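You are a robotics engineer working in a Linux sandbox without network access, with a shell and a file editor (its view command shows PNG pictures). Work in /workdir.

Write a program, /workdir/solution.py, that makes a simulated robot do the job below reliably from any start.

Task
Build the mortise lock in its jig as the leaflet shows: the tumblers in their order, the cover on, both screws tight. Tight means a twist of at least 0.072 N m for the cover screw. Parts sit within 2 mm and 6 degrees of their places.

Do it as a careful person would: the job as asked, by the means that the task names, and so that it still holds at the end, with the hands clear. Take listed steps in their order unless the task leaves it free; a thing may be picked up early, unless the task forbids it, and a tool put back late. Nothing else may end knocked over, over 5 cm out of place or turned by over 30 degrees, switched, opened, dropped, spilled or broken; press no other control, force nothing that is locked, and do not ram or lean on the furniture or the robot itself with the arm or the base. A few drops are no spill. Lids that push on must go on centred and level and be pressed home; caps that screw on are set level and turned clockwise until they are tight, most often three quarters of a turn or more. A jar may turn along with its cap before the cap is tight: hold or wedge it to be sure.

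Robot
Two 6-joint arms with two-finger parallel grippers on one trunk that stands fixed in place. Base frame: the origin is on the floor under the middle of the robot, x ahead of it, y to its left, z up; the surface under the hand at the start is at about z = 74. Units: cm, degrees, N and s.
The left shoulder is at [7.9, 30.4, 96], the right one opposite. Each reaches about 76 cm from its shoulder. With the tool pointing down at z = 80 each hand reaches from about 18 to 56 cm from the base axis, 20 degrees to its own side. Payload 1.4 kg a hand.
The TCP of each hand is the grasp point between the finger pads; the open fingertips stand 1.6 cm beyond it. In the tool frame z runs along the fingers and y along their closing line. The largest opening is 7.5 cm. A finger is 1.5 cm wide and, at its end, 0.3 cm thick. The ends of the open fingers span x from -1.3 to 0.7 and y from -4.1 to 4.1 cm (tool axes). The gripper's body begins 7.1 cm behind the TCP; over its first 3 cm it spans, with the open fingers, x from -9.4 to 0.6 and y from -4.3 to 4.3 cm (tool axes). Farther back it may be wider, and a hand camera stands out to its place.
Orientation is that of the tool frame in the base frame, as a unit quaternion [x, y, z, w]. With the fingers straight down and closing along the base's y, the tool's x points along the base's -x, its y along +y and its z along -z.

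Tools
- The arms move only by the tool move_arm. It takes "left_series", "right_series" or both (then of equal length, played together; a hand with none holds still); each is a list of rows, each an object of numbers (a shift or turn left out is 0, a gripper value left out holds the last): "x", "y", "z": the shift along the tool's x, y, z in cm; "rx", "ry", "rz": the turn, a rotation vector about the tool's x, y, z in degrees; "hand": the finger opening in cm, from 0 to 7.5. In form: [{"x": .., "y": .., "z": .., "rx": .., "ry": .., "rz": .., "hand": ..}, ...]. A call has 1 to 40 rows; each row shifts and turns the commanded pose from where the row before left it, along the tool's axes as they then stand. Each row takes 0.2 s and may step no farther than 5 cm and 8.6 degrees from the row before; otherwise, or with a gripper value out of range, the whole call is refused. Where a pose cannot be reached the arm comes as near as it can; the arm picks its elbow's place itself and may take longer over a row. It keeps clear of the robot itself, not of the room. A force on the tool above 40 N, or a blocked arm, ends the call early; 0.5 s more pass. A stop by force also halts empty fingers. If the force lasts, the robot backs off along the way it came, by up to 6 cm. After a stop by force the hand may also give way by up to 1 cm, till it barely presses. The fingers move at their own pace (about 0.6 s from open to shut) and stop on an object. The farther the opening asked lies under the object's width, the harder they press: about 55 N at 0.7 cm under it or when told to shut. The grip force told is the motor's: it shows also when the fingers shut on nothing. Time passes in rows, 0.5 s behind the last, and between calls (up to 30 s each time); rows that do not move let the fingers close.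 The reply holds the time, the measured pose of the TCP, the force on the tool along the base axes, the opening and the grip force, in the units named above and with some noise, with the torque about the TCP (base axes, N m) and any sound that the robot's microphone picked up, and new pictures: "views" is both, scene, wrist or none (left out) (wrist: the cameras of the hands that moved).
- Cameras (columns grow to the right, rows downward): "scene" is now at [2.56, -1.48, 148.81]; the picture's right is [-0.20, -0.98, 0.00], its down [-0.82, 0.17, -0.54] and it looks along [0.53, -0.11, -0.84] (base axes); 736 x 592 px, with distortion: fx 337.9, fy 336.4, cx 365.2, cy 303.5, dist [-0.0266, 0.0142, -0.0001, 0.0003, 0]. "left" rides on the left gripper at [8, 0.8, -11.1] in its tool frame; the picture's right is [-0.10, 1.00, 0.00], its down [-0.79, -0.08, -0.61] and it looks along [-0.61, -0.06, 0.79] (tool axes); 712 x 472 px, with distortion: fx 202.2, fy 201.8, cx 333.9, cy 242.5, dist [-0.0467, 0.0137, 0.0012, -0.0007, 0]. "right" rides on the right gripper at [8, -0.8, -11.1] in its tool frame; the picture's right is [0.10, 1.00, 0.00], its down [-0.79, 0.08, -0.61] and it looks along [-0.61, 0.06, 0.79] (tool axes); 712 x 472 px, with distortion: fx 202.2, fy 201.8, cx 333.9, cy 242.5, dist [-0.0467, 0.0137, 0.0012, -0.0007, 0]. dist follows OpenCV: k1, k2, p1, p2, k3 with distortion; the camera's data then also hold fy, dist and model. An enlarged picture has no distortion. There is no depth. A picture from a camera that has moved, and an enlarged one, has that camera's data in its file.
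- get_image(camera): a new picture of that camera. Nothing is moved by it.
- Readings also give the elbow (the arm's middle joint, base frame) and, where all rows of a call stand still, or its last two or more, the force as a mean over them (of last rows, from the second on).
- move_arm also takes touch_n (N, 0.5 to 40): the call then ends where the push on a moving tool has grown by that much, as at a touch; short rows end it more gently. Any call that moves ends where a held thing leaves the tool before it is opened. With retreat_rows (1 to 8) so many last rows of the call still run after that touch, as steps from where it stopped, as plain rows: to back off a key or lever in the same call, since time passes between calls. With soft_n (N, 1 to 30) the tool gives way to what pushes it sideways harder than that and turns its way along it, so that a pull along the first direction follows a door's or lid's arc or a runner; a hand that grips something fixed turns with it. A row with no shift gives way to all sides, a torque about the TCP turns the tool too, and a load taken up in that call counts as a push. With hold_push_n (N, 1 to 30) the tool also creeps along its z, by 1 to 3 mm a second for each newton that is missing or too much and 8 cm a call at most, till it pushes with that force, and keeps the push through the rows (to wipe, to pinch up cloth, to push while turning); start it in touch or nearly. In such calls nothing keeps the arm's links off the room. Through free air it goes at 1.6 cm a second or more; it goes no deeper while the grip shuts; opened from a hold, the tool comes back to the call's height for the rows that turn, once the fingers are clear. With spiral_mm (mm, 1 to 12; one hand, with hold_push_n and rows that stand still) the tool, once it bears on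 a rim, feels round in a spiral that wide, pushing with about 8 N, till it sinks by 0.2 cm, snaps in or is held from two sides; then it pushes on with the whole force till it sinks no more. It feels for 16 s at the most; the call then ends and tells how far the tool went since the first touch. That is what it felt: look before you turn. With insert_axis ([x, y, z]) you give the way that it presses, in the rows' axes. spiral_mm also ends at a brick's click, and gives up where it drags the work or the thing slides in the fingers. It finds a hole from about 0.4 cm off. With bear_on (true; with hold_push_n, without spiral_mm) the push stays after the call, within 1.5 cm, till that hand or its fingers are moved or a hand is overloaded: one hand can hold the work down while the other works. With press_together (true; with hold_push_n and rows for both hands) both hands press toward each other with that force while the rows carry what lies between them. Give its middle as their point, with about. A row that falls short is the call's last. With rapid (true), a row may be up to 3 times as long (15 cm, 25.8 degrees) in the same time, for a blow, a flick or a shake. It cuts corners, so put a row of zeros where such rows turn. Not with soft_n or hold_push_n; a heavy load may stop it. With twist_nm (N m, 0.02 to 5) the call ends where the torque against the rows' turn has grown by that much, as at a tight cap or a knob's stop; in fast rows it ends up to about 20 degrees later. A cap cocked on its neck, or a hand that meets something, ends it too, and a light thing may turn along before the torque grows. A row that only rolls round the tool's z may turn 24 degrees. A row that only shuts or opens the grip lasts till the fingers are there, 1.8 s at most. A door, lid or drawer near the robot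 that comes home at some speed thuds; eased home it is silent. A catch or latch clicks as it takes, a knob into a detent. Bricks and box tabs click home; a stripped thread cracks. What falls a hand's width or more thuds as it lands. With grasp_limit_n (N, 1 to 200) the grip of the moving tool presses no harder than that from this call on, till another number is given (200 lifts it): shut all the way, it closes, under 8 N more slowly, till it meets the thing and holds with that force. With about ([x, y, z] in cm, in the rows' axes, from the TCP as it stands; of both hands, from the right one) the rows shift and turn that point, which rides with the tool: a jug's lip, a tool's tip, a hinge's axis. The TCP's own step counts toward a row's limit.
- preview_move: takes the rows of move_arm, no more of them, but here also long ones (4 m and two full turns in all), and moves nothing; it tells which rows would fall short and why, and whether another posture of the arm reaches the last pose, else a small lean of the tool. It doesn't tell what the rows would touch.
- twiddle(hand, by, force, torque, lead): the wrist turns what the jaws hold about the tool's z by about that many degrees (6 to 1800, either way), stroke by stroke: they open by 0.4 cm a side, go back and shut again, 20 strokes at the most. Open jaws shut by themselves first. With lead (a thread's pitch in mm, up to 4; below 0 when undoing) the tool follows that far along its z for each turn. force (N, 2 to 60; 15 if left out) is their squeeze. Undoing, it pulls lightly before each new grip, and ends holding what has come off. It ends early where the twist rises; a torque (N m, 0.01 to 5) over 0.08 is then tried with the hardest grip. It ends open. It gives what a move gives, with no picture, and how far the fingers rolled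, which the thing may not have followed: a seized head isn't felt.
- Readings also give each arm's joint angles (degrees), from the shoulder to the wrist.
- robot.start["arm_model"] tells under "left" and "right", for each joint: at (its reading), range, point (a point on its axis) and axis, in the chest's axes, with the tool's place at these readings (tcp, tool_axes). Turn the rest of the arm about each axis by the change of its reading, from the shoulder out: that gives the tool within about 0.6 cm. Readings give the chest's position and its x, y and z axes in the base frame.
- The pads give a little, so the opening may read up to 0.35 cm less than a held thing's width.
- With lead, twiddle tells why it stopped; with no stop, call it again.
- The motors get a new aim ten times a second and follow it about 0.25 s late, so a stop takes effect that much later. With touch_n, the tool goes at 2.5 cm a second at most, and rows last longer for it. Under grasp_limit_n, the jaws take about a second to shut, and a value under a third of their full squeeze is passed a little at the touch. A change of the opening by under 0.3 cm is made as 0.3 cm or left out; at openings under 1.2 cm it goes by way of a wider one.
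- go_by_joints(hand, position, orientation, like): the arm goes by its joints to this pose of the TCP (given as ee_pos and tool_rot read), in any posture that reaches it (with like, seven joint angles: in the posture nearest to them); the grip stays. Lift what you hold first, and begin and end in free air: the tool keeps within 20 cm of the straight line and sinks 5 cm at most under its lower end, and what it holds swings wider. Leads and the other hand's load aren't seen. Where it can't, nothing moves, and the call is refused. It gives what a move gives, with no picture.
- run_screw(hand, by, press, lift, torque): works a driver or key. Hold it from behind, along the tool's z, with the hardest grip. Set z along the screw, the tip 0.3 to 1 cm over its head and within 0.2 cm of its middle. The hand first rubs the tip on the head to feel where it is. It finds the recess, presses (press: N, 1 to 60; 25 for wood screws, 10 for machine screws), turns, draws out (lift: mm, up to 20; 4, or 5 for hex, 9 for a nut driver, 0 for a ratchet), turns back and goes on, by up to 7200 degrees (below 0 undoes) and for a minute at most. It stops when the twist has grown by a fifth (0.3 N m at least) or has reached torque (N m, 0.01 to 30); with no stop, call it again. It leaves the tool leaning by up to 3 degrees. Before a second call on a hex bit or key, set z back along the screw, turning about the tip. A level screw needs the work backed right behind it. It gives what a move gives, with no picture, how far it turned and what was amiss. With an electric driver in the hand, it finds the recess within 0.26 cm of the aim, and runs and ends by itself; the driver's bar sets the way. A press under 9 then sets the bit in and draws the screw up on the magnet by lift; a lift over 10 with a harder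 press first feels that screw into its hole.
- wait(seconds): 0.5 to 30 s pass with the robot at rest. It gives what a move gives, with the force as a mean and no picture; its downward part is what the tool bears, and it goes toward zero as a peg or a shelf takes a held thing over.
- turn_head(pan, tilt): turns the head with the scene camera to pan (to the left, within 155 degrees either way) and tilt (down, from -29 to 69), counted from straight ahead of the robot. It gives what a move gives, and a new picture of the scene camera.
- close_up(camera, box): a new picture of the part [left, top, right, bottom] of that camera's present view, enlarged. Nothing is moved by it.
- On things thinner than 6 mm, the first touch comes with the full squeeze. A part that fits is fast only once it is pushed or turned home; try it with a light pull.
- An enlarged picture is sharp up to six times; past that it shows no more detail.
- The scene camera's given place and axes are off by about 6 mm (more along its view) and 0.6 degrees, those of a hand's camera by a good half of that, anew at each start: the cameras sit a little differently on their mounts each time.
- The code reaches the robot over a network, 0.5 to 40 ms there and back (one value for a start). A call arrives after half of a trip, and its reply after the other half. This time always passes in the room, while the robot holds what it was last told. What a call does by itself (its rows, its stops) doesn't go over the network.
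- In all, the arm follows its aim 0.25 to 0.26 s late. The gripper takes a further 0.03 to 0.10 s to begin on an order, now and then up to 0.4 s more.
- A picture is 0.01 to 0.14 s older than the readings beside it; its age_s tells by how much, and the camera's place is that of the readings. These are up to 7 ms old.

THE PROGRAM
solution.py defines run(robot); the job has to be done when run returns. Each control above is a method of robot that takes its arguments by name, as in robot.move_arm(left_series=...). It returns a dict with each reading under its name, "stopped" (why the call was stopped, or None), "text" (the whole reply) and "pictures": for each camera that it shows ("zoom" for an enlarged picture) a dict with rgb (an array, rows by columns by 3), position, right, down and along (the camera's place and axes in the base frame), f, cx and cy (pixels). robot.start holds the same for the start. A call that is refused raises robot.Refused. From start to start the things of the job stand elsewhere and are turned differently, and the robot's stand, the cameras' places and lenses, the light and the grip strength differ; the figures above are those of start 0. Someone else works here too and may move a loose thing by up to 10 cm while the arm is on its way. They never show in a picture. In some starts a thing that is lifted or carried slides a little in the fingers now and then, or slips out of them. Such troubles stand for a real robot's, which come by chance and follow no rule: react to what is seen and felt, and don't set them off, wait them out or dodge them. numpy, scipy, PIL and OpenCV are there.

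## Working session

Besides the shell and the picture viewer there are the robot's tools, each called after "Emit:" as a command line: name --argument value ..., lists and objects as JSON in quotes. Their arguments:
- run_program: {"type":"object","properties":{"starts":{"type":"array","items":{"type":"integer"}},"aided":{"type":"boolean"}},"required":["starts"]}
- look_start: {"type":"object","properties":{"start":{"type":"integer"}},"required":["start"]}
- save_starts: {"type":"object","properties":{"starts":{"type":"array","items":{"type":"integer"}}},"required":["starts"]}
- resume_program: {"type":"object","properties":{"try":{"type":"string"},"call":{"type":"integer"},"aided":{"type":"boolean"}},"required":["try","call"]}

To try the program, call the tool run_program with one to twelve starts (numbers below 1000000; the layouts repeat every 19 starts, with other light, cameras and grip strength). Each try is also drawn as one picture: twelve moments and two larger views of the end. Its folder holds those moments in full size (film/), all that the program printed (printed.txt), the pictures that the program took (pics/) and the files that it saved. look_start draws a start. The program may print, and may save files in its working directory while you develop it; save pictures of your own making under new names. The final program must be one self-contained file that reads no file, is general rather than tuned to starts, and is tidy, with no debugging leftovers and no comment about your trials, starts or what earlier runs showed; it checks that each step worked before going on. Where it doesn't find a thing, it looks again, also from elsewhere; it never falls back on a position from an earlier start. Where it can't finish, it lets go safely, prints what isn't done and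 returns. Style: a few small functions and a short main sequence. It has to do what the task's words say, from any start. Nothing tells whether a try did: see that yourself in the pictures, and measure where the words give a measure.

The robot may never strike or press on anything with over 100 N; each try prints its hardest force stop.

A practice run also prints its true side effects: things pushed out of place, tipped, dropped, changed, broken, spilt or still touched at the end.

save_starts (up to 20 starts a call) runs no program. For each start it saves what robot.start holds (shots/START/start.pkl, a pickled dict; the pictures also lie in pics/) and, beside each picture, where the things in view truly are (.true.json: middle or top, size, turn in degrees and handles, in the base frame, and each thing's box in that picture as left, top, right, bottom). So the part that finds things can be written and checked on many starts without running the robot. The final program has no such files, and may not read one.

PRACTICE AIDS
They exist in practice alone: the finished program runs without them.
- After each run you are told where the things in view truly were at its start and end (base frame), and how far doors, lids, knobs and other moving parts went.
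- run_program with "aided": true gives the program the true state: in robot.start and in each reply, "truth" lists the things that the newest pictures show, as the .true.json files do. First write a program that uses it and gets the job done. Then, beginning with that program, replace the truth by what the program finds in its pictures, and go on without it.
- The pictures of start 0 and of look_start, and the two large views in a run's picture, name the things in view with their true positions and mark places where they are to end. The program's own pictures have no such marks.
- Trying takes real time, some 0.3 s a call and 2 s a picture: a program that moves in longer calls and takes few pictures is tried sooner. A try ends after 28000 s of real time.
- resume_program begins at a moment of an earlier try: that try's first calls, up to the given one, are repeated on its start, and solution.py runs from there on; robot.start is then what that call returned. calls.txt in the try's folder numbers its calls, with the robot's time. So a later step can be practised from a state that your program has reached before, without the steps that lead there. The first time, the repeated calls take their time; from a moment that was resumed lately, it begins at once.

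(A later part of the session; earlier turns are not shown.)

```bash
cd /workdir/dev; cat v_scene.py; cat v_kit.py
```

```text
# ---------------------------------------------------------------- finding things

BENCH = 14, 102, -80, 66  # the stretch of x and y that the head searches
FLAT = 1, 1, 0.3, 3, 3, 10  # how loosely a thing that lies on the bench is fitted
SURE, LIKELY = 1.4, 1.0  # scores of a find


def overhead(views, x0, x1, y0, y1, scale=14):
    """Views from one spot, redrawn as one picture that looks straight down on a stretch of the table."""
    eye = views[0].pose[:3, 3]
    size = int((y1 - y0) * scale), int((x1 - x0) * scale)
    rgb, f, centre = np.zeros((*size[::-1], 3), np.uint8), scale * (eye[2] - TABLE), scale * np.array([y1 - eye[1], x1 - eye[0]])
    pose = shift(*eye) @ turn(z=90) @ DOWN
    for view in views:
        H = lens_matrix(view.f, view.centre) @ (inv(view.pose) @ pose)[:3, :3] @ inv(lens_matrix(f, centre))
        layer = cv2.warpPerspective(cv2.cvtColor(view.rgb, cv2.COLOR_RGB2RGBA), H, size, flags=cv2.INTER_LINEAR | cv2.WARP_INVERSE_MAP)
        inside, layer = layer[..., 3] == 255, layer[..., :3]
        shared = inside & rgb.any(2)
        rgb[inside] = (layer[inside] * (rgb[shared].sum() + 1.0) / (layer[shared].sum() + 1.0)).clip(0, 255)
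    return View(dict(rgb=rgb, f=f, cx=centre[0], cy=centre[1]), pose)


def lens_matrix(f, centre):
    return np.array([[f, 0, centre[0]], [0, f, centre[1]], [0, 0, 1]])


def survey(robot):
    """The whole bench as the head sees it, put together from enlarged pictures."""
    lens = robot.turn_head(pan=-7, tilt=60)['pictures']['scene']
    size = np.array(lens['rgb'].shape[1::-1])
    tile = (size / 3.85).astype(int)
    columns = np.linspace(0, size[0] - tile[0], 4)
    rows = (lens['cy'] - 0.38 * lens['f'] + (tile[1] - 8) * np.arange(-1, 2)).clip(0)
    corners = [*product(columns[1:3], rows[:1]), *[(x, y) for y in rows[1:] for x in columns[[1, 2, 0, 3]]]]
    pictures = [robot.close_up(camera='scene', box=[int(v) for v in np.r_[c, c + tile]])['pictures']['zoom'] for c in corners]
    return overhead([View(p) for p in pictures], *BENCH)


def paint(view, shape, T, origin=(0, 0), size=None):
    """A patch of the view in which each piece of a placed shape bears its number from 1, its holes 255."""
    labels = np.zeros(tuple(view.size if size is None else size)[::-1], np.uint8)
    for k, clouds in sorted(enumerate(shape.clouds), key=lambda piece: (piece[1][0] @ T[2, :3]).max()):
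        for hole, cloud in enumerate(clouds):
            outline = cv2.convexHull(np.round((view.pixels(apply(T, cloud)) - origin) * 8).clip(-1e6, 1e6).astype(np.int32))
            cv2.fillConvexPoly(labels, outline, 255 if hole else k + 1, shift=3)
    return labels


def stencil(view, shape, T, shrink):
    """Where each of a placed shape's colours should show, and the ground around it, as weights over a patch."""
    pixels, rim = view.pixels(apply(T, shape.corners)), int(0.3 * view.scale(T[:3, 3])) + 1
    origin = (pixels.min(0).clip(-view.size) - rim) // shrink * shrink
    size = ((pixels.max(0).clip(0, 2 * view.size) + rim - origin) // shrink + 1).clip(1).astype(int)
    labels = paint(view, shape, T, origin, size * shrink)
    areas = {name: np.isin(labels, [k + 1 for k, c in enumerate(shape.colours) if c == name]) for name in set(shape.colours)}
    total = sum(np.sqrt(area.sum()) for area in areas.values())
    weights = {name: area / (np.sqrt(area.sum()) * total + 1e-6) for name, area in areas.items()}
    ring = (cv2.dilate(labels, np.ones((2 * rim + 1,) * 2)) > 0) & (labels == 0)
    weights['ground'] = 0.7 * ring / (ring.sum() + 1)
    return origin // shrink, {name: shrunk(w, shrink) * shrink ** 2 for name, w in weights.items()}


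def shrunk(image, shrink):
    return cv2.resize(image.astype(np.float32), None, fx=1 / shrink, fy=1 / shrink, interpolation=cv2.INTER_AREA)


def colour_match(view, masks, shape, T, reach=0.0, shrink=1):
    """The best level shift, within reach cm, of a placed shape over the (shrunk) masks of a view, and its score."""
    origin, weights = stencil(view, shape, T, shrink)
    r, total = int(reach * view.scale(T[:3, 3]) / shrink), -0.7
    for name, w in weights.items():
        patch = cv2.warpAffine(masks[name], np.c_[np.eye(2), r - origin], np.add(w.shape[::-1], 2 * r), flags=cv2.INTER_NEAREST)
        total = total + cv2.matchTemplate(patch, w, cv2.TM_CCORR)
    _, score, _, at = cv2.minMaxLoc(total)
    middle = apply(T, shape.middle)
    return score, shift(*view.on_level(view.pixels(middle) + (np.array(at) - r) * shrink, middle[2]) - middle) @ T


def turned(attitude=np.eye(4), most=180, step=12):
    return [turn(z=yaw) @ attitude for yaw in range(-most, most, step)]


def lying(shape, attitude, x, y, level):
    """The pose of a shape that rests on a level in that attitude, with its middle at x, y."""
    points = apply(attitude, np.vstack([shape.corners, shape.middle]))
    return shift(x - points[-1, 0], y - points[-1, 1], level - points[:-1, 2].min()) @ attitude


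def scan(top, masks, shape, attitudes, level, count=6):
    """The likeliest poses of a shape in an overhead view, by its colours alone."""
    shrink = int(np.clip(shape.radius / 1.2, 2, 7))
    masks = {name: shrunk(masks[name], shrink) for name in {*shape.colours, 'ground'}}
    clues = cv2.blur(masks[shape.colours[0]], (4, 4)) > 0.6
    spots = top.on_level(np.argwhere(clues)[:, ::-1] * shrink, level + shape.middle[2])[:, :2]
    cell = (top.pose[2, 3] - TABLE) / 3
    cells, found = np.round(spots / cell), []
    for key in np.unique(cells, axis=0):
        low, high = (f(spots[(cells == key).all(1)], 0) for f in (np.min, np.max))
        reach = (high - low).max() / 2 + shape.radius * 0.7
        found += [colour_match(top, masks, shape, lying(shape, attitude, *(low + high) / 2, level), reach, shrink)
                  for attitude in attitudes]
    return [max((colour_match(top, masks, shape, around(shape, T, turn(z=a)), 0.2 + shape.radius / 5, shrink) for a in range(-6, 7, 3)),
                key=lambda f: f[0]) for T in leaders(shape, found, count, 1.5, 30)]


def leaders(shape, found, count, distance, angle):
    """The best few of some scored poses, no two of them alike."""
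    best = []
    for _, T in sorted(found, key=lambda f: -f[0]):
        if len(best) < count and not any(alike(shape, T, U, distance, angle) for U in best):
            best.append(T)
    return best


def around(shape, T, rotation):
    """A placed shape's pose after a turn about its middle."""
    middle = apply(T, shape.middle)
    return shift(*middle) @ rotation @ shift(*-middle) @ T


def alike(shape, T, U, distance, angle):
    return norm(apply(T, shape.middle) - apply(U, shape.middle)) < distance and norm(rotvec(inv(T) @ U)) < angle


def on_table(top):
    """The colour masks of an overhead view, without what lies beyond the mat."""
    mat = cv2.morphologyEx(top.colours['mat'].astype(np.uint8), cv2.MORPH_OPEN, np.ones((9, 9)))
    outline = cv2.convexHull(max(cv2.findContours(mat, cv2.RETR_EXTERNAL, cv2.CHAIN_APPROX_SIMPLE)[0], key=cv2.contourArea))
    inside = cv2.erode(cv2.fillConvexPoly(np.zeros_like(mat), outline, 1), np.ones((9, 9))) > 0
    return {name: mask & inside for name, mask in top.colours.items()}


def without(top, masks, items, rim=2):
    """The masks with placed shapes counted as ground."""
    covered = np.any([paint(top, shape, T) for shape, T in items] + [masks['ground'] & False], 0)
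    covered = cv2.dilate(covered.astype(np.uint8), np.ones((2 * rim + 1,) * 2)) > 0
    return {name: mask | covered if name == 'ground' else mask & ~covered for name, mask in masks.items()}


def detect(top, masks, shape, attitudes, level, slack):
    """Poses of a shape in an overhead view, best first, each with a score up to 2 from its colours and edges."""
    found = []
    for score, T in scan(top, masks, shape, attitudes, level):
        if score > 0.1:
            M, quality = fit([top], [(shape, T)], shift(*apply(T, shape.middle)), slack, 2 + shape.radius / 2)
            found.append((score + quality, M @ T))
    return sorted(found, key=lambda f: -f[0])


def sightings(top, masks, part, level, all_ways):
    """Like detect, for a part that stands upright or lies in any way; where it was sought in vain, it comes later.

    The spring scores low for its gaps, and seen from its end it looks as if it stood, so it has a start where it lies.
    """
    found = [(score + 0.25 * (part.shape is SPRING and k == 0), T)
             for k, base in enumerate(part.bases[:None if all_ways and (part.tumbled or not part.raised) else 1])
             for score, T in detect(top, masks, part.looks, turned(standing_on(base)), level, FLAT)]
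    return sorted(found, key=lambda f: 0.3 * sum(alike(part.shape, f[1], T, 1.5, 181) for T in part.decoys) - f[0])


def white_rests(top, masks):
    """The white rails, rings and blocks that parts are stored on, as placed shapes. A screw's glint is shorter and less even."""
    white, rests = cv2.morphologyEx(masks['white'].astype(np.uint8), cv2.MORPH_OPEN, np.ones((3, 3))), []
    light = cv2.GaussianBlur(top.rgb, (0, 0), 0.8).max(2)
    for outline in cv2.findContours(white, cv2.RETR_EXTERNAL, cv2.CHAIN_APPROX_SIMPLE)[0]:
        frame, shades = cv2.minAreaRect(outline), light[cv2.drawContours(np.zeros_like(white), [outline], 0, 1, -1) > 0]
        if (shades > 0.92 * np.percentile(shades, 95)).sum() + 2 * max(frame[1]) > 90:
            rests.append((Shape(plate(top.on_level(cv2.boxPoints(frame), BOARD + 0.7)[:, :2], BOARD, BOARD + 1.1)), np.eye(4)))
    return rests


def own_colour(view, shape, point):
    """What each pixel says for or against a shape by its colours, glints aside. The spring is told by its fine texture."""
    kernel = cv2.getStructuringElement(cv2.MORPH_ELLIPSE, (2 * int(0.15 * view.scale(point)) + 1,) * 2)
    if shape is SPRING:
        light = np.log(cv2.GaussianBlur(view.rgb.max(2).astype(np.float32), (0, 0), 0.7) + 8)
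        texture = cv2.morphologyEx(light, cv2.MORPH_CLOSE, kernel) - cv2.morphologyEx(light, cv2.MORPH_OPEN, kernel)
        return 1.2 * cv2.morphologyEx(texture, cv2.MORPH_OPEN, kernel).clip(0, 0.5) - 0.3
    mask = np.any([view.colours[name] for name in {*shape.colours, *['mat'] * (shape is SWITCH)}], 0).astype(np.float32)
    return 0.62 * cv2.morphologyEx(mask, cv2.MORPH_CLOSE, kernel) - 0.6


class Clues:
    """What views from several sides show of a shape near a point: its colours, and edges that no known thing accounts for."""

    def __init__(self, views, shape, point, known):
        self.shape, self.known, self.fields = shape, known, []
        for view in views:
            shrink = int(np.clip(round(view.scale(point) / 12), 2, 6))
            old = np.zeros(view.rgb.shape[:2], np.float32)
            old[tuple(view.pixels(visible_edges(view, known, (), 2)[0]).astype(int).T[::-1])] = 1
            fresh = (1 - 2.2 * cv2.GaussianBlur(np.float32(shrunk(old, shrink) > 0), (0, 0), 0.9)).clip(0)
            field = np.dstack([edge_field(view, shrink) * fresh[..., None], shrunk(own_colour(view, shape, point), shrink)])
            self.fields.append((view, shrink, field))

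    def best(self, T, shifts=np.zeros((1, 3)), hidden=True):
        """The score of the best shift of the shape from a pose, and the pose then. What is hidden is left out, if asked."""
        middle, inside, scores = apply(T, self.shape.middle), apply(T, self.shape.inside), np.zeros(len(shifts))
        for view, shrink, field in self.fields:
            P, D = visible_edges(view, [(self.shape, T)], self.known * hidden, 0.12 * view.scale(middle))
            if len(P):
                (pixels, normals), inner = image_normals(view, P, D), view.pixels(inside[shown(view, inside, self.known * hidden)])
                weights = np.vstack([np.insert(doubled(normals), 2, 0, 1), np.tile([0, 0, len(P) / (len(inner) + 1)], (len(inner), 1))])
                x, y = np.round((view.pixels(middle + shifts) - view.pixels(middle)).clip(-450, 450) / shrink).astype(int).T
                r = np.abs([x, y]).max()
                scores += slide(field, shrink, np.vstack([pixels, inner]), weights, r)[y + r, x + r] / np.sqrt(len(P)) - np.sqrt(len(P)) / 20
        return scores.max(), shift(*shifts[scores.argmax()]) @ T

    def allow(self, T):
        """Whether the shape would be mostly in sight at a pose, and its colours are there."""
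        inside, votes = apply(T, self.shape.inside), []
        for view, shrink, field in self.fields:
            x, y = (view.pixels(inside[shown(view, inside, self.known)]) / shrink).astype(int).clip(0, np.array(field.shape[1::-1]) - 1).T
            votes += list(field[y, x, 2])
        return len(votes) > 0.5 * len(inside) * len(self.fields) and np.mean(votes) > -0.18


def cloud_of_shifts(reach, step, heights):
    across = np.arange(-reach, reach + step / 2, step)
    return np.array(list(product(across, across, heights)))


def rummage(clues, point, reach):
    """The likeliest poses of a shape that lies anyhow within reach of a point, narrowed down from random ones."""
    shape, rng, attitudes = clues.shape, np.random.default_rng(0), np.tile(np.eye(4), (20000, 1, 1))
    attitudes[:, :3, :3] = Rotation.random(len(attitudes), 0).as_matrix()
    heights = np.ptp(attitudes[:, 2, :3] @ shape.corners.T, axis=1)
    shifts = cloud_of_shifts(reach, 0.15, np.arange(-1.8, 1.9, 0.3))
    found = [clues.best(shift(*point) @ A @ shift(*-shape.middle), shifts, False) for A in attitudes[heights < heights.min() + 1.8][:500]]
    shifts = cloud_of_shifts(0.4, 0.08, np.arange(-0.4, 0.41, 0.08))
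    for count, spread in (28, 14), (14, 9), (10, 5):
        found = [clues.best(around(shape, T, turn(*rng.normal(0, spread / shape.radius ** 0.5, 3) * (k > 0))), shifts, count < 12)
                 for T, k in product(leaders(shape, found, count, 0.7, 20), range(12))]
    return leaders(shape, found, 8, 0.7, 20)


# ---------------------------------------------------------------- the parts

ALONG, ACROSS, ANY = (0, 180), (90, 270), range(0, 360, 15)  # headings of the hand on a part
SPARE = 3  # grasps of this rank only serve to move a part about on the bench
OVERTURNED = shift(z=0.558) @ turn(x=180)  # a tumbler that lies on its other face


class Part:
    """A part of the lock.

    seat is its pose in the lock, and entry how far above that it first meets what guides it in. It goes in turned
    by twist, may be let go as high as drop, and is picked up with the fingers dip deeper than its grasps have them.
    """

    def __init__(self, name, shape, seat, entry, grips, bases=None, raised=0.0, same=(np.eye(4),), opening=1.0, drop=0.22,
                 twist=0, dip=-0.05):
        self.name, self.shape, self.seat, self.entry, self.grips = name, shape, seat, entry, grips
        self.bases, self.same = shape.bases if bases is None else np.array(bases, float), np.array(same)
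        self.raised, self.opening, self.drop, self.twist, self.dip = raised, opening, drop, twist, dip
        self.level, self.squeeze = TABLE + 0.25 + 1.3 * (raised > 0), 200 if shape in (COVER, DRIVER, SCREW, SPRING) else 30
        self.push = 1.2 if shape is SCREW else 3.5  # how hard it is pressed in
        self.blur = 0.5 if shape in (SPRING, SCREW) else 0.17 + 0.012 * shape.radius  # how far off its seat it may seem to be
        self.looks = SCREW_GLINT if shape is SCREW else shape
        self.pose = self.origin = self.goal = None
        self.done = self.tight = self.tumbled = self.vague = False
        self.jams = self.presses = 0  # how often it did not go in, and how often the driver was set on it
        self.leeway = 0  # how far the fingers may brush other things, where it lies hemmed in
        self.flops, self.decoys = [], []  # grasps that did not work out, and poses at which it was sought in vain

    @cached_property
    def grasps(self):
        """Tool poses on the part at which the fingers keep clear of the rest of it, their widths, and their ranks."""
        G, widths, ranks = map(np.array, zip(*self.grips, *spare_grips(self.shape) * (len(self.bases) > 1 and not self.raised)))
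        free = clearance([(self.shape, np.eye(4))], carry(G, gripper_balls(widths + 0.4)), 0.3) > 0.1
        return G[free], widths[free], ranks[free]

    def akin(self, grasp):
        """Which of its grasps are much like this one."""
        return np.abs(as_six(inv(grasp) @ self.grasps[0]) / np.repeat([4, 14], 3)).max(1) < 1

    def from_above(self, pose):
        """Which of its grasps come from above when it has this pose, with the fingers off the mat."""
        G, widths, _ = self.grasps
        lowest = (carry(pose @ G, gripper_balls(widths)) @ [0, 0, 1, -1]).min(1)
        return ((pose @ G)[:, 2, 2] < -0.4) & (lowest > TABLE - 0.1 - self.raised)

    @property
    def misgivings(self):
        """What speaks against each grasp from how its like has fared."""
        return 1.2 * sum(map(self.akin, self.flops), np.zeros(len(self.grasps[0])))

    @property
    def middle(self):
        return apply(self.pose, self.shape.middle)

    @property
    def upright(self):
        return np.argmax(self.bases @ -self.pose[2, :3]) == 0

    def unrolled(self, T):
        """Of the poses that look the same as T, the one in which its bases face down the most."""
        rolls = [around(SPRING, np.eye(4), turn(x=a)) for a in range(0, 360 if self.shape is SPRING else 1, 4)]
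        return max((T @ S @ R for S, R in product(self.same, rolls)), key=lambda U: -(self.bases @ U[2, :3]).sum() + 0.01 * U[2, 2])


def grips(*places, first=0):
    """Grasps at places (x, y, height of the fingertips, headings of the hand, width) on a part, ranked in this order."""
    rises = {tilt: 0.3 * np.cos(np.radians(tilt)) + 0.56 * abs(np.sin(np.radians(tilt))) for tilt in range(-60, 61, 6)}
    return [(tool_pose((x, y, tip + rises[tilt]), heading, tilt) @ inv(PINCH), width, rank)
            for rank, (x, y, tip, headings, width) in enumerate(places, first) for heading, tilt in product(headings, rises)]


def spare_grips(shape):
    """Grasps from all round across each piece of a shape, and across all of it where that is level both on a side and upright."""
    frames = turn(z=90), np.eye(4), turn(x=90)
    spans = [((cloud.min(0) + cloud.max(0)) / 2, *across) for cloud, *_ in shape.clouds for across in zip(np.ptp(cloud, axis=0), frames)]
    for yaw in {round(np.degrees(np.arctan2(y, x))) % 180 for x, y, z in shape.bases if abs(z) < 0.5}:
        reach = shape.corners @ turn(z=yaw)[:3, 1]
        ends = [shape.corners[np.abs(reach - end) < 0.05].mean(0) for end in (reach.min(), reach.max())]
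        spans.append((np.mean(ends, 0), np.ptp(reach), turn(z=yaw)))
    return [(shift(*middle) @ across @ turn(x=flip) @ turn(y=tilt) @ inv(PINCH), width, SPARE)
            for middle, width, across in spans for flip, tilt in product((0, 180), range(0, 360, 12)) if 0.35 < width < 5]


def hub_grips(width, *tips):
    return grips(*[(0, 0, tip, ANY, width) for tip in tips])


def screw_grips():
    """Grasps on a screw's head with its tip towards the hand's camera, and spare ones for a screw that lies."""
    spare = grips((1.3, 0, 0, ALONG, 0.92), (0.9, 0, 0, ACROSS, 1.8), first=SPARE)
    spare += grips((1.1, 0, 0, (25, 155, 205, 335), 1.6), (0.9, 0, 0, (55, 125, 235, 305), 1.9), first=SPARE + 4)
    return [(tool_pose((0, 0, 1.56), 0, tilt) @ shift(0.25, 0, -0.03) @ inv(PINCH), 0.92, 0) for tilt in range(42, 63, 2)] + [
        (turn(y=-80) @ shift(z=-0.03) @ G, width, rank) for G, width, rank in spare]


def tumbler_grips():
    spare = grips((-3, 0, 0.03, ALONG, 2.2), (-1.2, 0, 0.03, ALONG, 1.96), (-1.8, 0, 0.03, ACROSS, 5.2), first=SPARE)
    return grips((-3, 0, -0.12, ALONG, 2.2)) + spare + [(OVERTURNED @ G, width, rank) for G, width, rank in spare]


def driver_grips():
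    return [(tool_pose((0, 0, -depth), 0, tilt), 4.2, 0) for depth, tilt in product((3.5, 5), range(0, 91, 3))]


def kit():
    """The parts in the leaflet's order."""
    return [
        Part('switch', SWITCH, shift(-1.2, -7.4), 0.4, grips((0, 0, 0.6, ACROSS, 2.0), (0, 0, 0.72, ALONG, 1.0)), drop=0.32),
        Part('motor', MOTOR, shift(-2.7, 2.2), 0.4, grips((0.1, 0, 0.55, ALONG, 1.8), (0, 0, 0.55, ACROSS, 2.8)), drop=0.32),
        Part('latch', LATCH, shift(-3.1, 5.8), 1.83, grips(*[(x, 0, 0.12, ALONG, 0.69) for x in (1.1, 1.6, 2.1)],
                                                           (-1.2, 0, 0.3, ALONG, 2.4), (4.6, 0, 0.75, ACROSS, 0.39))),
        Part('spring', SPRING, shift(3.17, 5.8), 1.5, grips((0, 0, 0.42, ALONG, 1.2)), [(0, 0, -1), (1, 0, 0)],
             same=(np.eye(4), turn(z=180)), opening=0.4, drop=0.5, dip=0.3),
        Part('follower', FOLLOWER, shift(1, 1.6, -0.35), 0.6, hub_grips(2.27, 1.0, 1.2), drop=0.25, twist=6),
        Part('cam', CAM, shift(-2.4, -1), 1.6, hub_grips(1.6, 0.7, 0.85)),
        Part('rocker', ROCKER, shift(3.4, -1.2), 1.6, hub_grips(1.49, 0.7, 0.85)),
        Part('deadbolt', DEADBOLT, shift(-3.04, -4.6), 2.25,
             grips((-0.6, 0, 0.8, ALONG, 3.4), (-0.35, 0, 0.8, ALONG, 3.4), (-1.7, 0, 0.55, ACROSS, 3.4))),
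        *[Part(name + ' tumbler', tumbler(neck, colour), shift(2.2, -4.6, z), 2.25 - z, tumbler_grips(),
               [(0, 0, -1), (0, 0, 1)], raised=0.8, same=[np.eye(4)] + [OVERTURNED] * (neck == 0), drop=min(0.85, 1.38 - z))
          for name, colour, neck, z in (('brass', 'gold', 0.35, 0.3), ('black', 'black', 0, 0.6), ('steel', 'steel', -0.35, 0.9))],
        Part('cover', COVER, shift(z=1.6), 0.65, grips((1, 1.6, 0.4, ANY, 2.68)), [(0, 0, -1)], raised=0.8),
        *[Part(name + ' screw', SCREW, shift(x, y, 1.05), 0.75, screw_grips(), [(0.985, 0, -0.174)], same=turned(), drop=0.45,
               dip=0.25)
          for name, (x, y) in zip(('left', 'right'), SCREW_HOLES)]]
```

```bash
cd /workdir/dev; cat v_cell.py v_job.py
```

```text
# ---------------------------------------------------------------- the bench and getting about on it

class Cell:
    """The two arms and what is known of the bench. Places count from where the head saw the lock."""

    def __init__(self, robot):
        self.robot, self.arms, self.parts = robot, (Arm(robot, 'left'), Arm(robot, 'right')), kit()
        self.lock = self.leaflet = self.rack = self.top = None
        self.stand = np.eye(4)
        self.driver = Part('driver', DRIVER, shift(z=15.6), 6.65, driver_grips(), [(0, 0, -1)], opening=3.3)
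        self.cover, self.screws, self.rests = self.parts[-3], self.parts[-2:], []
        self.arms[0].other, self.arms[1].other = self.arms[::-1]

    def things(self, but=None):
        """The placed shapes of all that stands on the bench."""
        placed = [(LOCK, self.lock), (LEAFLET, self.leaflet), (RACK, self.rack),
                  *[(p.shape, p.pose) for p in [*self.parts, self.driver] if p is not but]]
        return [(shape, T) for shape, T in placed if T is not None]

    def seats(self, part):
        return self.lock @ part.seat @ part.same

    def over_lock(self, point):
        return (np.abs(apply(inv(self.lock), point)[:2]) < (6.6, 13.6)).all()

    def behind_stand(self, point, cameras):
        """For each of some camera poses, whether the robot's own stand hides the surroundings of a point from it."""
        return STAND.hides(apply(inv(self.stand), cameras[:, :3, 3]), apply(inv(self.stand), point - [1, 0, 0]))

    def obstacles(self, but=None, ground=TABLE):
        rests = self.rests if but is None or but.shape is SCREW else []  # the other parts lie on theirs
        return [(STAND, self.stand), (TABLETOP, shift(z=min(ground, BOARD + 0.3))), *rests, *self.things(but)]

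    def blockers(self, but=None):
        """All that may hide a part from a camera."""
        return [(shape, T) for shape, T in self.things(but) + self.arms[0].body() + self.arms[1].body()
                if but is None or T is not but.pose]


def roomy(cell, arm, q, others, margin=0.0):
    """Whether at each q the arm is that clear of the bench's things and, with a wider berth, of the other arm's shapes."""
    balls, berth = arm.balls(q), max(arm.berth, arm.other.berth) + margin
    return (clearance(cell.obstacles(), balls, margin + 0.5) > margin) & (clearance(others, balls, berth + 0.5) > berth)


def exits(arm, q):
    """Ways out of a posture towards the tucked one, each with its cost and two stops."""
    inward, T = np.array([0, 1, 1, 1, 1, 0]), arm.tool(q)
    backed = [*arm.joints_for(np.array([shift(z=6) @ T, T @ shift(z=-9)]), q, 4.5), q + 0.3 * (1 - inward) * (arm.parked - q)]
    return [(cost + share, p, p + share * inward * (TUCKED - p))
            for cost, p, shares in [(0, q, (0, 0.2, 0.5, 1)), *[(0.8, p, (0.3, 1)) for p in backed if np.isfinite(p).all()]]
            for share in shares]


def route(cell, arm, goal, others, margin=2.5):
    """Stops that lead the arm to the goal, drawn in no more than the things in the way call for; or None.

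    A load stays over the bench if there is a way for that.
    """
    second_best = None
    for (_, *out), (_, *back) in sorted(product(exits(arm, arm.q), exits(arm, goal)), key=lambda ways: ways[0][0] + ways[1][0]):
        stops = np.array([arm.q, *out, *back[::-1], goal])
        path = np.vstack([np.linspace(p, q, int(np.abs(q - p).max() / 3) + 2) for p, q in zip(stops, stops[1:])])
        tips = arm.tool(path)[:, :3, 3]
        overhang = arm.load and tips[:, 0].min() < min(tips[0, 0], tips[-1, 0], cell.lock[0, 3] - 19) - 1
        if overhang and second_best is not None:
            continue
        balls = arm.balls(path)
        gaps, apart = clearance(cell.obstacles(), balls, 3.0), clearance(others, balls, max(arm.berth, arm.other.berth) + 1.5)
        needed = np.min([gaps[k] - 0.3 + 0.1 * np.linalg.norm(tips - tips[k], axis=1) for k in (0, -1)], 0)
        if (gaps >= np.minimum(needed, margin)).all() and apart.min() > min(apart[0], apart[-1]) - 1:
            if not overhang:
                return stops[1:]
            second_best = stops[1:]
    return second_best


def any_route(cell, arm, goal):
    """Like route, with less and less of a margin."""
    ways = (route(cell, arm, goal, arm.other.body(), margin) for margin in (2.5, 1.5, 0.7))
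    return next((stops for stops in ways if stops is not None), None)


def travel(cell, arm, goal, hand=None):
    """Take the arm to these joint angles; the other arm makes way if it has to."""
    other = arm.other
    if not np.isfinite(goal).all():
        raise Setback('the %s arm cannot reach there' % arm.side)
    stops = route(cell, arm, goal, other.body()) if roomy(cell, arm, goal, other.body()) else None
    if stops is None:
        away = any_route(cell, other, other.parked)
        if away is not None:
            other.glide(*away)
        stops = any_route(cell, arm, goal)
    if stops is None:
        raise Setback('the %s arm finds no free way' % arm.side)
    arm.glide(*stops, hand=hand)
    if np.abs(arm.q - goal).max() > 3:
        arm.glide(goal)


def park(cell):
    for arm in cell.arms:
        if np.abs(arm.q - arm.parked).max() > 5:
            travel(cell, arm, arm.parked)


def viewpoints(cell, arm, point, distances, margin, others):
    """Joint angles at which the arm is clear of everything and its camera has the point in view beyond the fingers."""
    spots = np.array([apply(arm.eye, d * np.array([u, v, 1]) / norm([u, v, 1]))
                      for u, v, d in product((-0.6, 0, 0.6), (-0.7, -0.35), distances)])
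    T = np.array([tool_pose(point, yaw, tilt) for yaw, tilt in product(range(-150, 151, 20), range(-15, 61, 15))])
    q = arm.joints_for((T[:, None] @ np.array([shift(*-spot) for spot in spots])).reshape(-1, 4, 4))
    q = np.vstack([arm.q, q[np.isfinite(q).all(1)]])
    seen = apply(inv(arm.tool() @ arm.eye), point)
    good = np.r_[abs(seen[0]) < 0.8 * seen[2] and -0.85 < seen[1] / seen[2] < -0.25, np.ones(len(q) - 1, bool)]
    return q[good & roomy(cell, arm, q, others, margin) & ~cell.behind_stand(point, arm.tool(q) @ arm.eye)]


def find_fixtures(cell, masks):
    """Note where the survey shows the lock, which is screwed down, and the leaflet and the driver's rack, which are not."""
    for name, shape in ('lock', LOCK), ('leaflet', LEAFLET_FOOT), ('rack', RACK_BLOCK):
        if name != 'lock' or cell.lock is None:
            found = detect(cell.top, masks, shape, turned(most=60), TABLE, (1, 1, 0.01, 0.05, 0.05, 10))
            if found and found[0][0] > 0.8:
                setattr(cell, name, found[0][1])
        if getattr(cell, name) is None:
            raise Setback('the %s is not to be seen' % name)
    if not any(shape is DRIVER for arm in cell.arms for shape, _ in arm.load):
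        cell.driver.pose = cell.rack @ cell.driver.seat


def take_stock(cell):
    """Survey the bench with the head, and note where the fixtures and the loose parts are: the plain ones first."""
    park(cell)
    top = cell.top = survey(cell.robot)
    masks = on_table(top)
    find_fixtures(cell, masks)
    loose = sorted((p for p in cell.parts if not p.done), key=lambda p: -p.shape.radius)
    for part in loose:
        part.pose = None
    known = [*cell.things(), OUT_OF_REACH]
    for screws, (least, rim) in product((False, True), ((SURE, 8), (SURE, 3), (SURE - 0.15, 8), (LIKELY, 3))):
        free = without(top, masks, known, rim)
        if screws:
            cell.rests = white_rests(top, without(top, masks, known, 8))
            free = without(top, free, cell.rests, 4)
        for part in [p for p in loose if p.pose is None and (p.shape is SCREW) == screws]:
            found = sightings(top, free, part, part.level, part.tumbled or least == LIKELY)
            if found and found[0][0] > least:
                say('  stock',part.name,'%.2f'%found[0][0]) if least<SURE else 0 # DEBUG
                part.pose, part.vague = part.unrolled(found[0][1]), least == LIKELY
                free, masks = (without(top, m, [(part.shape, part.pose)]) for m in (free, masks))


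def view_of_lock(cell, arm, point, radius, reach=0.0):
    """A picture near the lock whose camera pose is set right by the lock in it, and how well the lock was found."""
    view, lock = arm.look(point, radius), [(LOCK, cell.lock), *[(COVER, cell.cover.pose)] * cell.cover.done]
    blockers = [(shape, T) for shape, T in cell.blockers() if shape not in dict(lock)]
    scope = dict(rolls=range(-6, 7, 2), zooms=np.arange(0.88, 1.13, 0.04)) if reach else {}
    M, quality = locate([view], lock, shift(*point), np.repeat([0.2 + reach / 2, 0.3 + reach], 3), blockers, reach + 0.6,
                        spread=4 + 2 * reach, **scope)
    view.pose = inv(M) @ view.pose
    return view, quality


def find_fingers(arm):
    """Correct the camera's place on the hand by how it sees the tips of the open fingers."""
    T = arm.tool()
    view, tips = arm.look(T[:3, 3], 4.5), [(Shape(finger.clouds[-1]), U) for finger, U in arm.hand()[:2]]
    fits = [locate([view], tips, T, np.repeat([1.0, 0.5], 3), (), 1.0, spread=6, zooms=(zoom,)) for zoom in np.arange(0.88, 1.13, 0.03)]
    M, quality = max(fits, key=lambda f: f[1])
    if quality < 0.35:
        raise Setback('the %s camera does not see its fingers' % arm.side)
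    arm.eye = inv(M @ T) @ view.pose


def calibrate(cell, arm):
    """Learn the arm's errors from looks at the lock in postures as unlike as can be."""
    middle, other = cell.lock[:3, 3], arm.other
    q = viewpoints(cell, arm, middle, (23, 28), 6, other.body(other.parked))
    q = q[(arm.tool(q) @ arm.eye)[:, 2, 3] > middle[2] + 17]
    apart = -np.abs(q - np.median(q, 0)).sum(1)
    for k in range(9):
        goal = q[np.argmax(apart)]
        apart = np.minimum(apart if k else np.inf, np.linalg.norm((q - goal) * [3, 2, 2, 2, 1.5, 0.7], axis=1))
        travel(cell, arm, goal, hand=6)
        if k == 0:
            find_fingers(arm)
        view, quality = view_of_lock(cell, arm, middle, 12, 2 if arm.fixes else 6)
        if quality > 0.6:
            arm.learn(view.pose @ inv(arm.eye))
        if len(arm.fixes) == 7:
            break
    if len(arm.fixes) < 4:
        raise Setback('the %s camera does not find the lock' % arm.side)
    cell.stand = shift(*np.mean([(inv(undo) - a.chain.pose(q))[:3, 3] for a in cell.arms for q, undo in a.fixes], 0))


# ---------------------------------------------------------------- the job

def holder(cell, part):
    """The arm that has a part in its fingers, if any. One that has slipped out over the lock is looked for there."""
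    for arm in cell.arms:
        if arm.load:
            arm.grip(0, part.squeeze)
            if arm.width > 0.2:
                return arm
            print('The %s has slipped out.' % part.name)
            point, arm.load, part.tumbled = load_view(arm)[0], [], len(part.bases) > 1
            arm.lift(HOVER, hand=4)
            if cell.over_lock(point):
                spot(cell, arm, part, np.r_[point[:2], cell.lock[2, 3] + 1], 5)


def deliver(cell, arm, part, goal):
    """Take the held part to a seat or a place on the bench; with no goal, anywhere that is free."""
    if goal is None:
        set_aside(cell, arm, part)
    elif cell.over_lock(goal[:3, 3]):
        put_in(cell, arm, part, goal)
    else:
        put_down(cell, arm, part, goal)


def shift_part(cell, part, choose):
    """Carry a part once, as choose plans it. One that a setback has left in the fingers gets a second chance at its goal."""
    arm = holder(cell, part)
    if arm:
        goal, part.goal = part.goal, None
        return deliver(cell, arm, part, goal)
    if part.pose is None:
        search_for(cell, part)
    plan = not part.done and approach(cell, part, choose)
    if plan:
        arm, G, width, goal = plan
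        grasp(cell, arm, part, G, width, goal)
        deliver(cell, arm, part, part.goal)


def uncover(cell):
    """Lay the cover elsewhere if it lies on other parts, or may be hiding a tumbler."""
    cover, others = cell.cover, [p for p in cell.parts if p is not cell.cover and p.shape is not SCREW]
    if cover.pose is None or any(clearance([(COVER, cover.pose)], carry(p.pose, p.shape.points)) < 1.5 if p.pose is not None
                                 else p.raised for p in others):
        shift_part(cell, cover, choose_relay)
        take_stock(cell)


def fit_part(cell, part):
    """Take a part to its seat, by way of better places on the bench where no one grasp serves.

    If it will not go in, the part before it may have shifted; that one is looked at again, and set right.
    """
    before = cell.parts[max(cell.parts.index(part) - 1, 0)]
    for _ in range(7):
        if part.jams > 1 and not any(arm.load for arm in cell.arms):
            part.jams, before.done = 0, False
        shift_part(cell, part if before.done else before, choose_move)
        if part.done:
            return
    raise Setback('the %s cannot be taken in a way that suits its seat' % part.name)


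def drive_screws(cell):
    """Take the driver, tighten both screws with it, and put it back."""
    arm = holder(cell, cell.driver) or take_driver(cell)
    loose = [screw for screw in cell.screws if not screw.tight and screw.presses <= PRESSES]
    if loose and cell.driver.origin is not None:
        draw_out(cell, arm)
    for screw in loose:
        tighten(cell, arm, screw)
    put_driver_back(cell, arm)
    if any(not screw.tight and screw.presses <= PRESSES for screw in loose):
        raise Setback('the driver has turned in the fingers')


def persist(cell, step, *subject):
    """Go through a step, and take it up again after each setback, a few times over."""
    for left in range(11, -1, -1):
        try:
            step(cell, *subject)
            break
        except (Setback, cell.robot.Refused) as setback:
            say(trace()) # DEBUG
            print('Setback:', setback)
            if not left:
                raise Setback(setback)
    for arm in cell.arms:
        arm.berth = BERTH


def stand_down(cell):
    """Put down whatever a hand still holds, and move the hands clear."""
    for arm in cell.arms:
        if arm.load and arm.width > 0.2:
            part = next(p for p in [*cell.parts, cell.driver] if p.shape is arm.load[0][0] and p.pose is None)
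            put_driver_back(cell, arm) if part is cell.driver else set_aside(cell, arm, part)
        arm.load = []
    park(cell)


def run(robot):
    cell = Cell(robot)
    try:
        persist(cell, take_stock)
        for arm in cell.arms:
            persist(cell, calibrate, arm)
        mark('uncover') # DEBUG
        persist(cell, uncover)
        for part in cell.parts:
            mark(part.name) # DEBUG
            if part is cell.screws[0]:
                persist(cell, take_stock)
            persist(cell, fit_part, part)
        mark('driver') # DEBUG
        persist(cell, drive_screws)
    except Setback as setback:
        print('Giving up:', setback)
    except Exception: say(trace()) # DEBUG
    mark('end') # DEBUG
    try:
        persist(cell, stand_down)
    except Setback as setback:
        print('The hands are not clear:', setback)
    undone = ['fit the ' + p.name for p in cell.parts if not p.done] + ['tighten the ' + s.name for s in cell.screws if not s.tight]
    print('Not done: ' + ', '.join(undone) if undone else 'The lock is built.')
```

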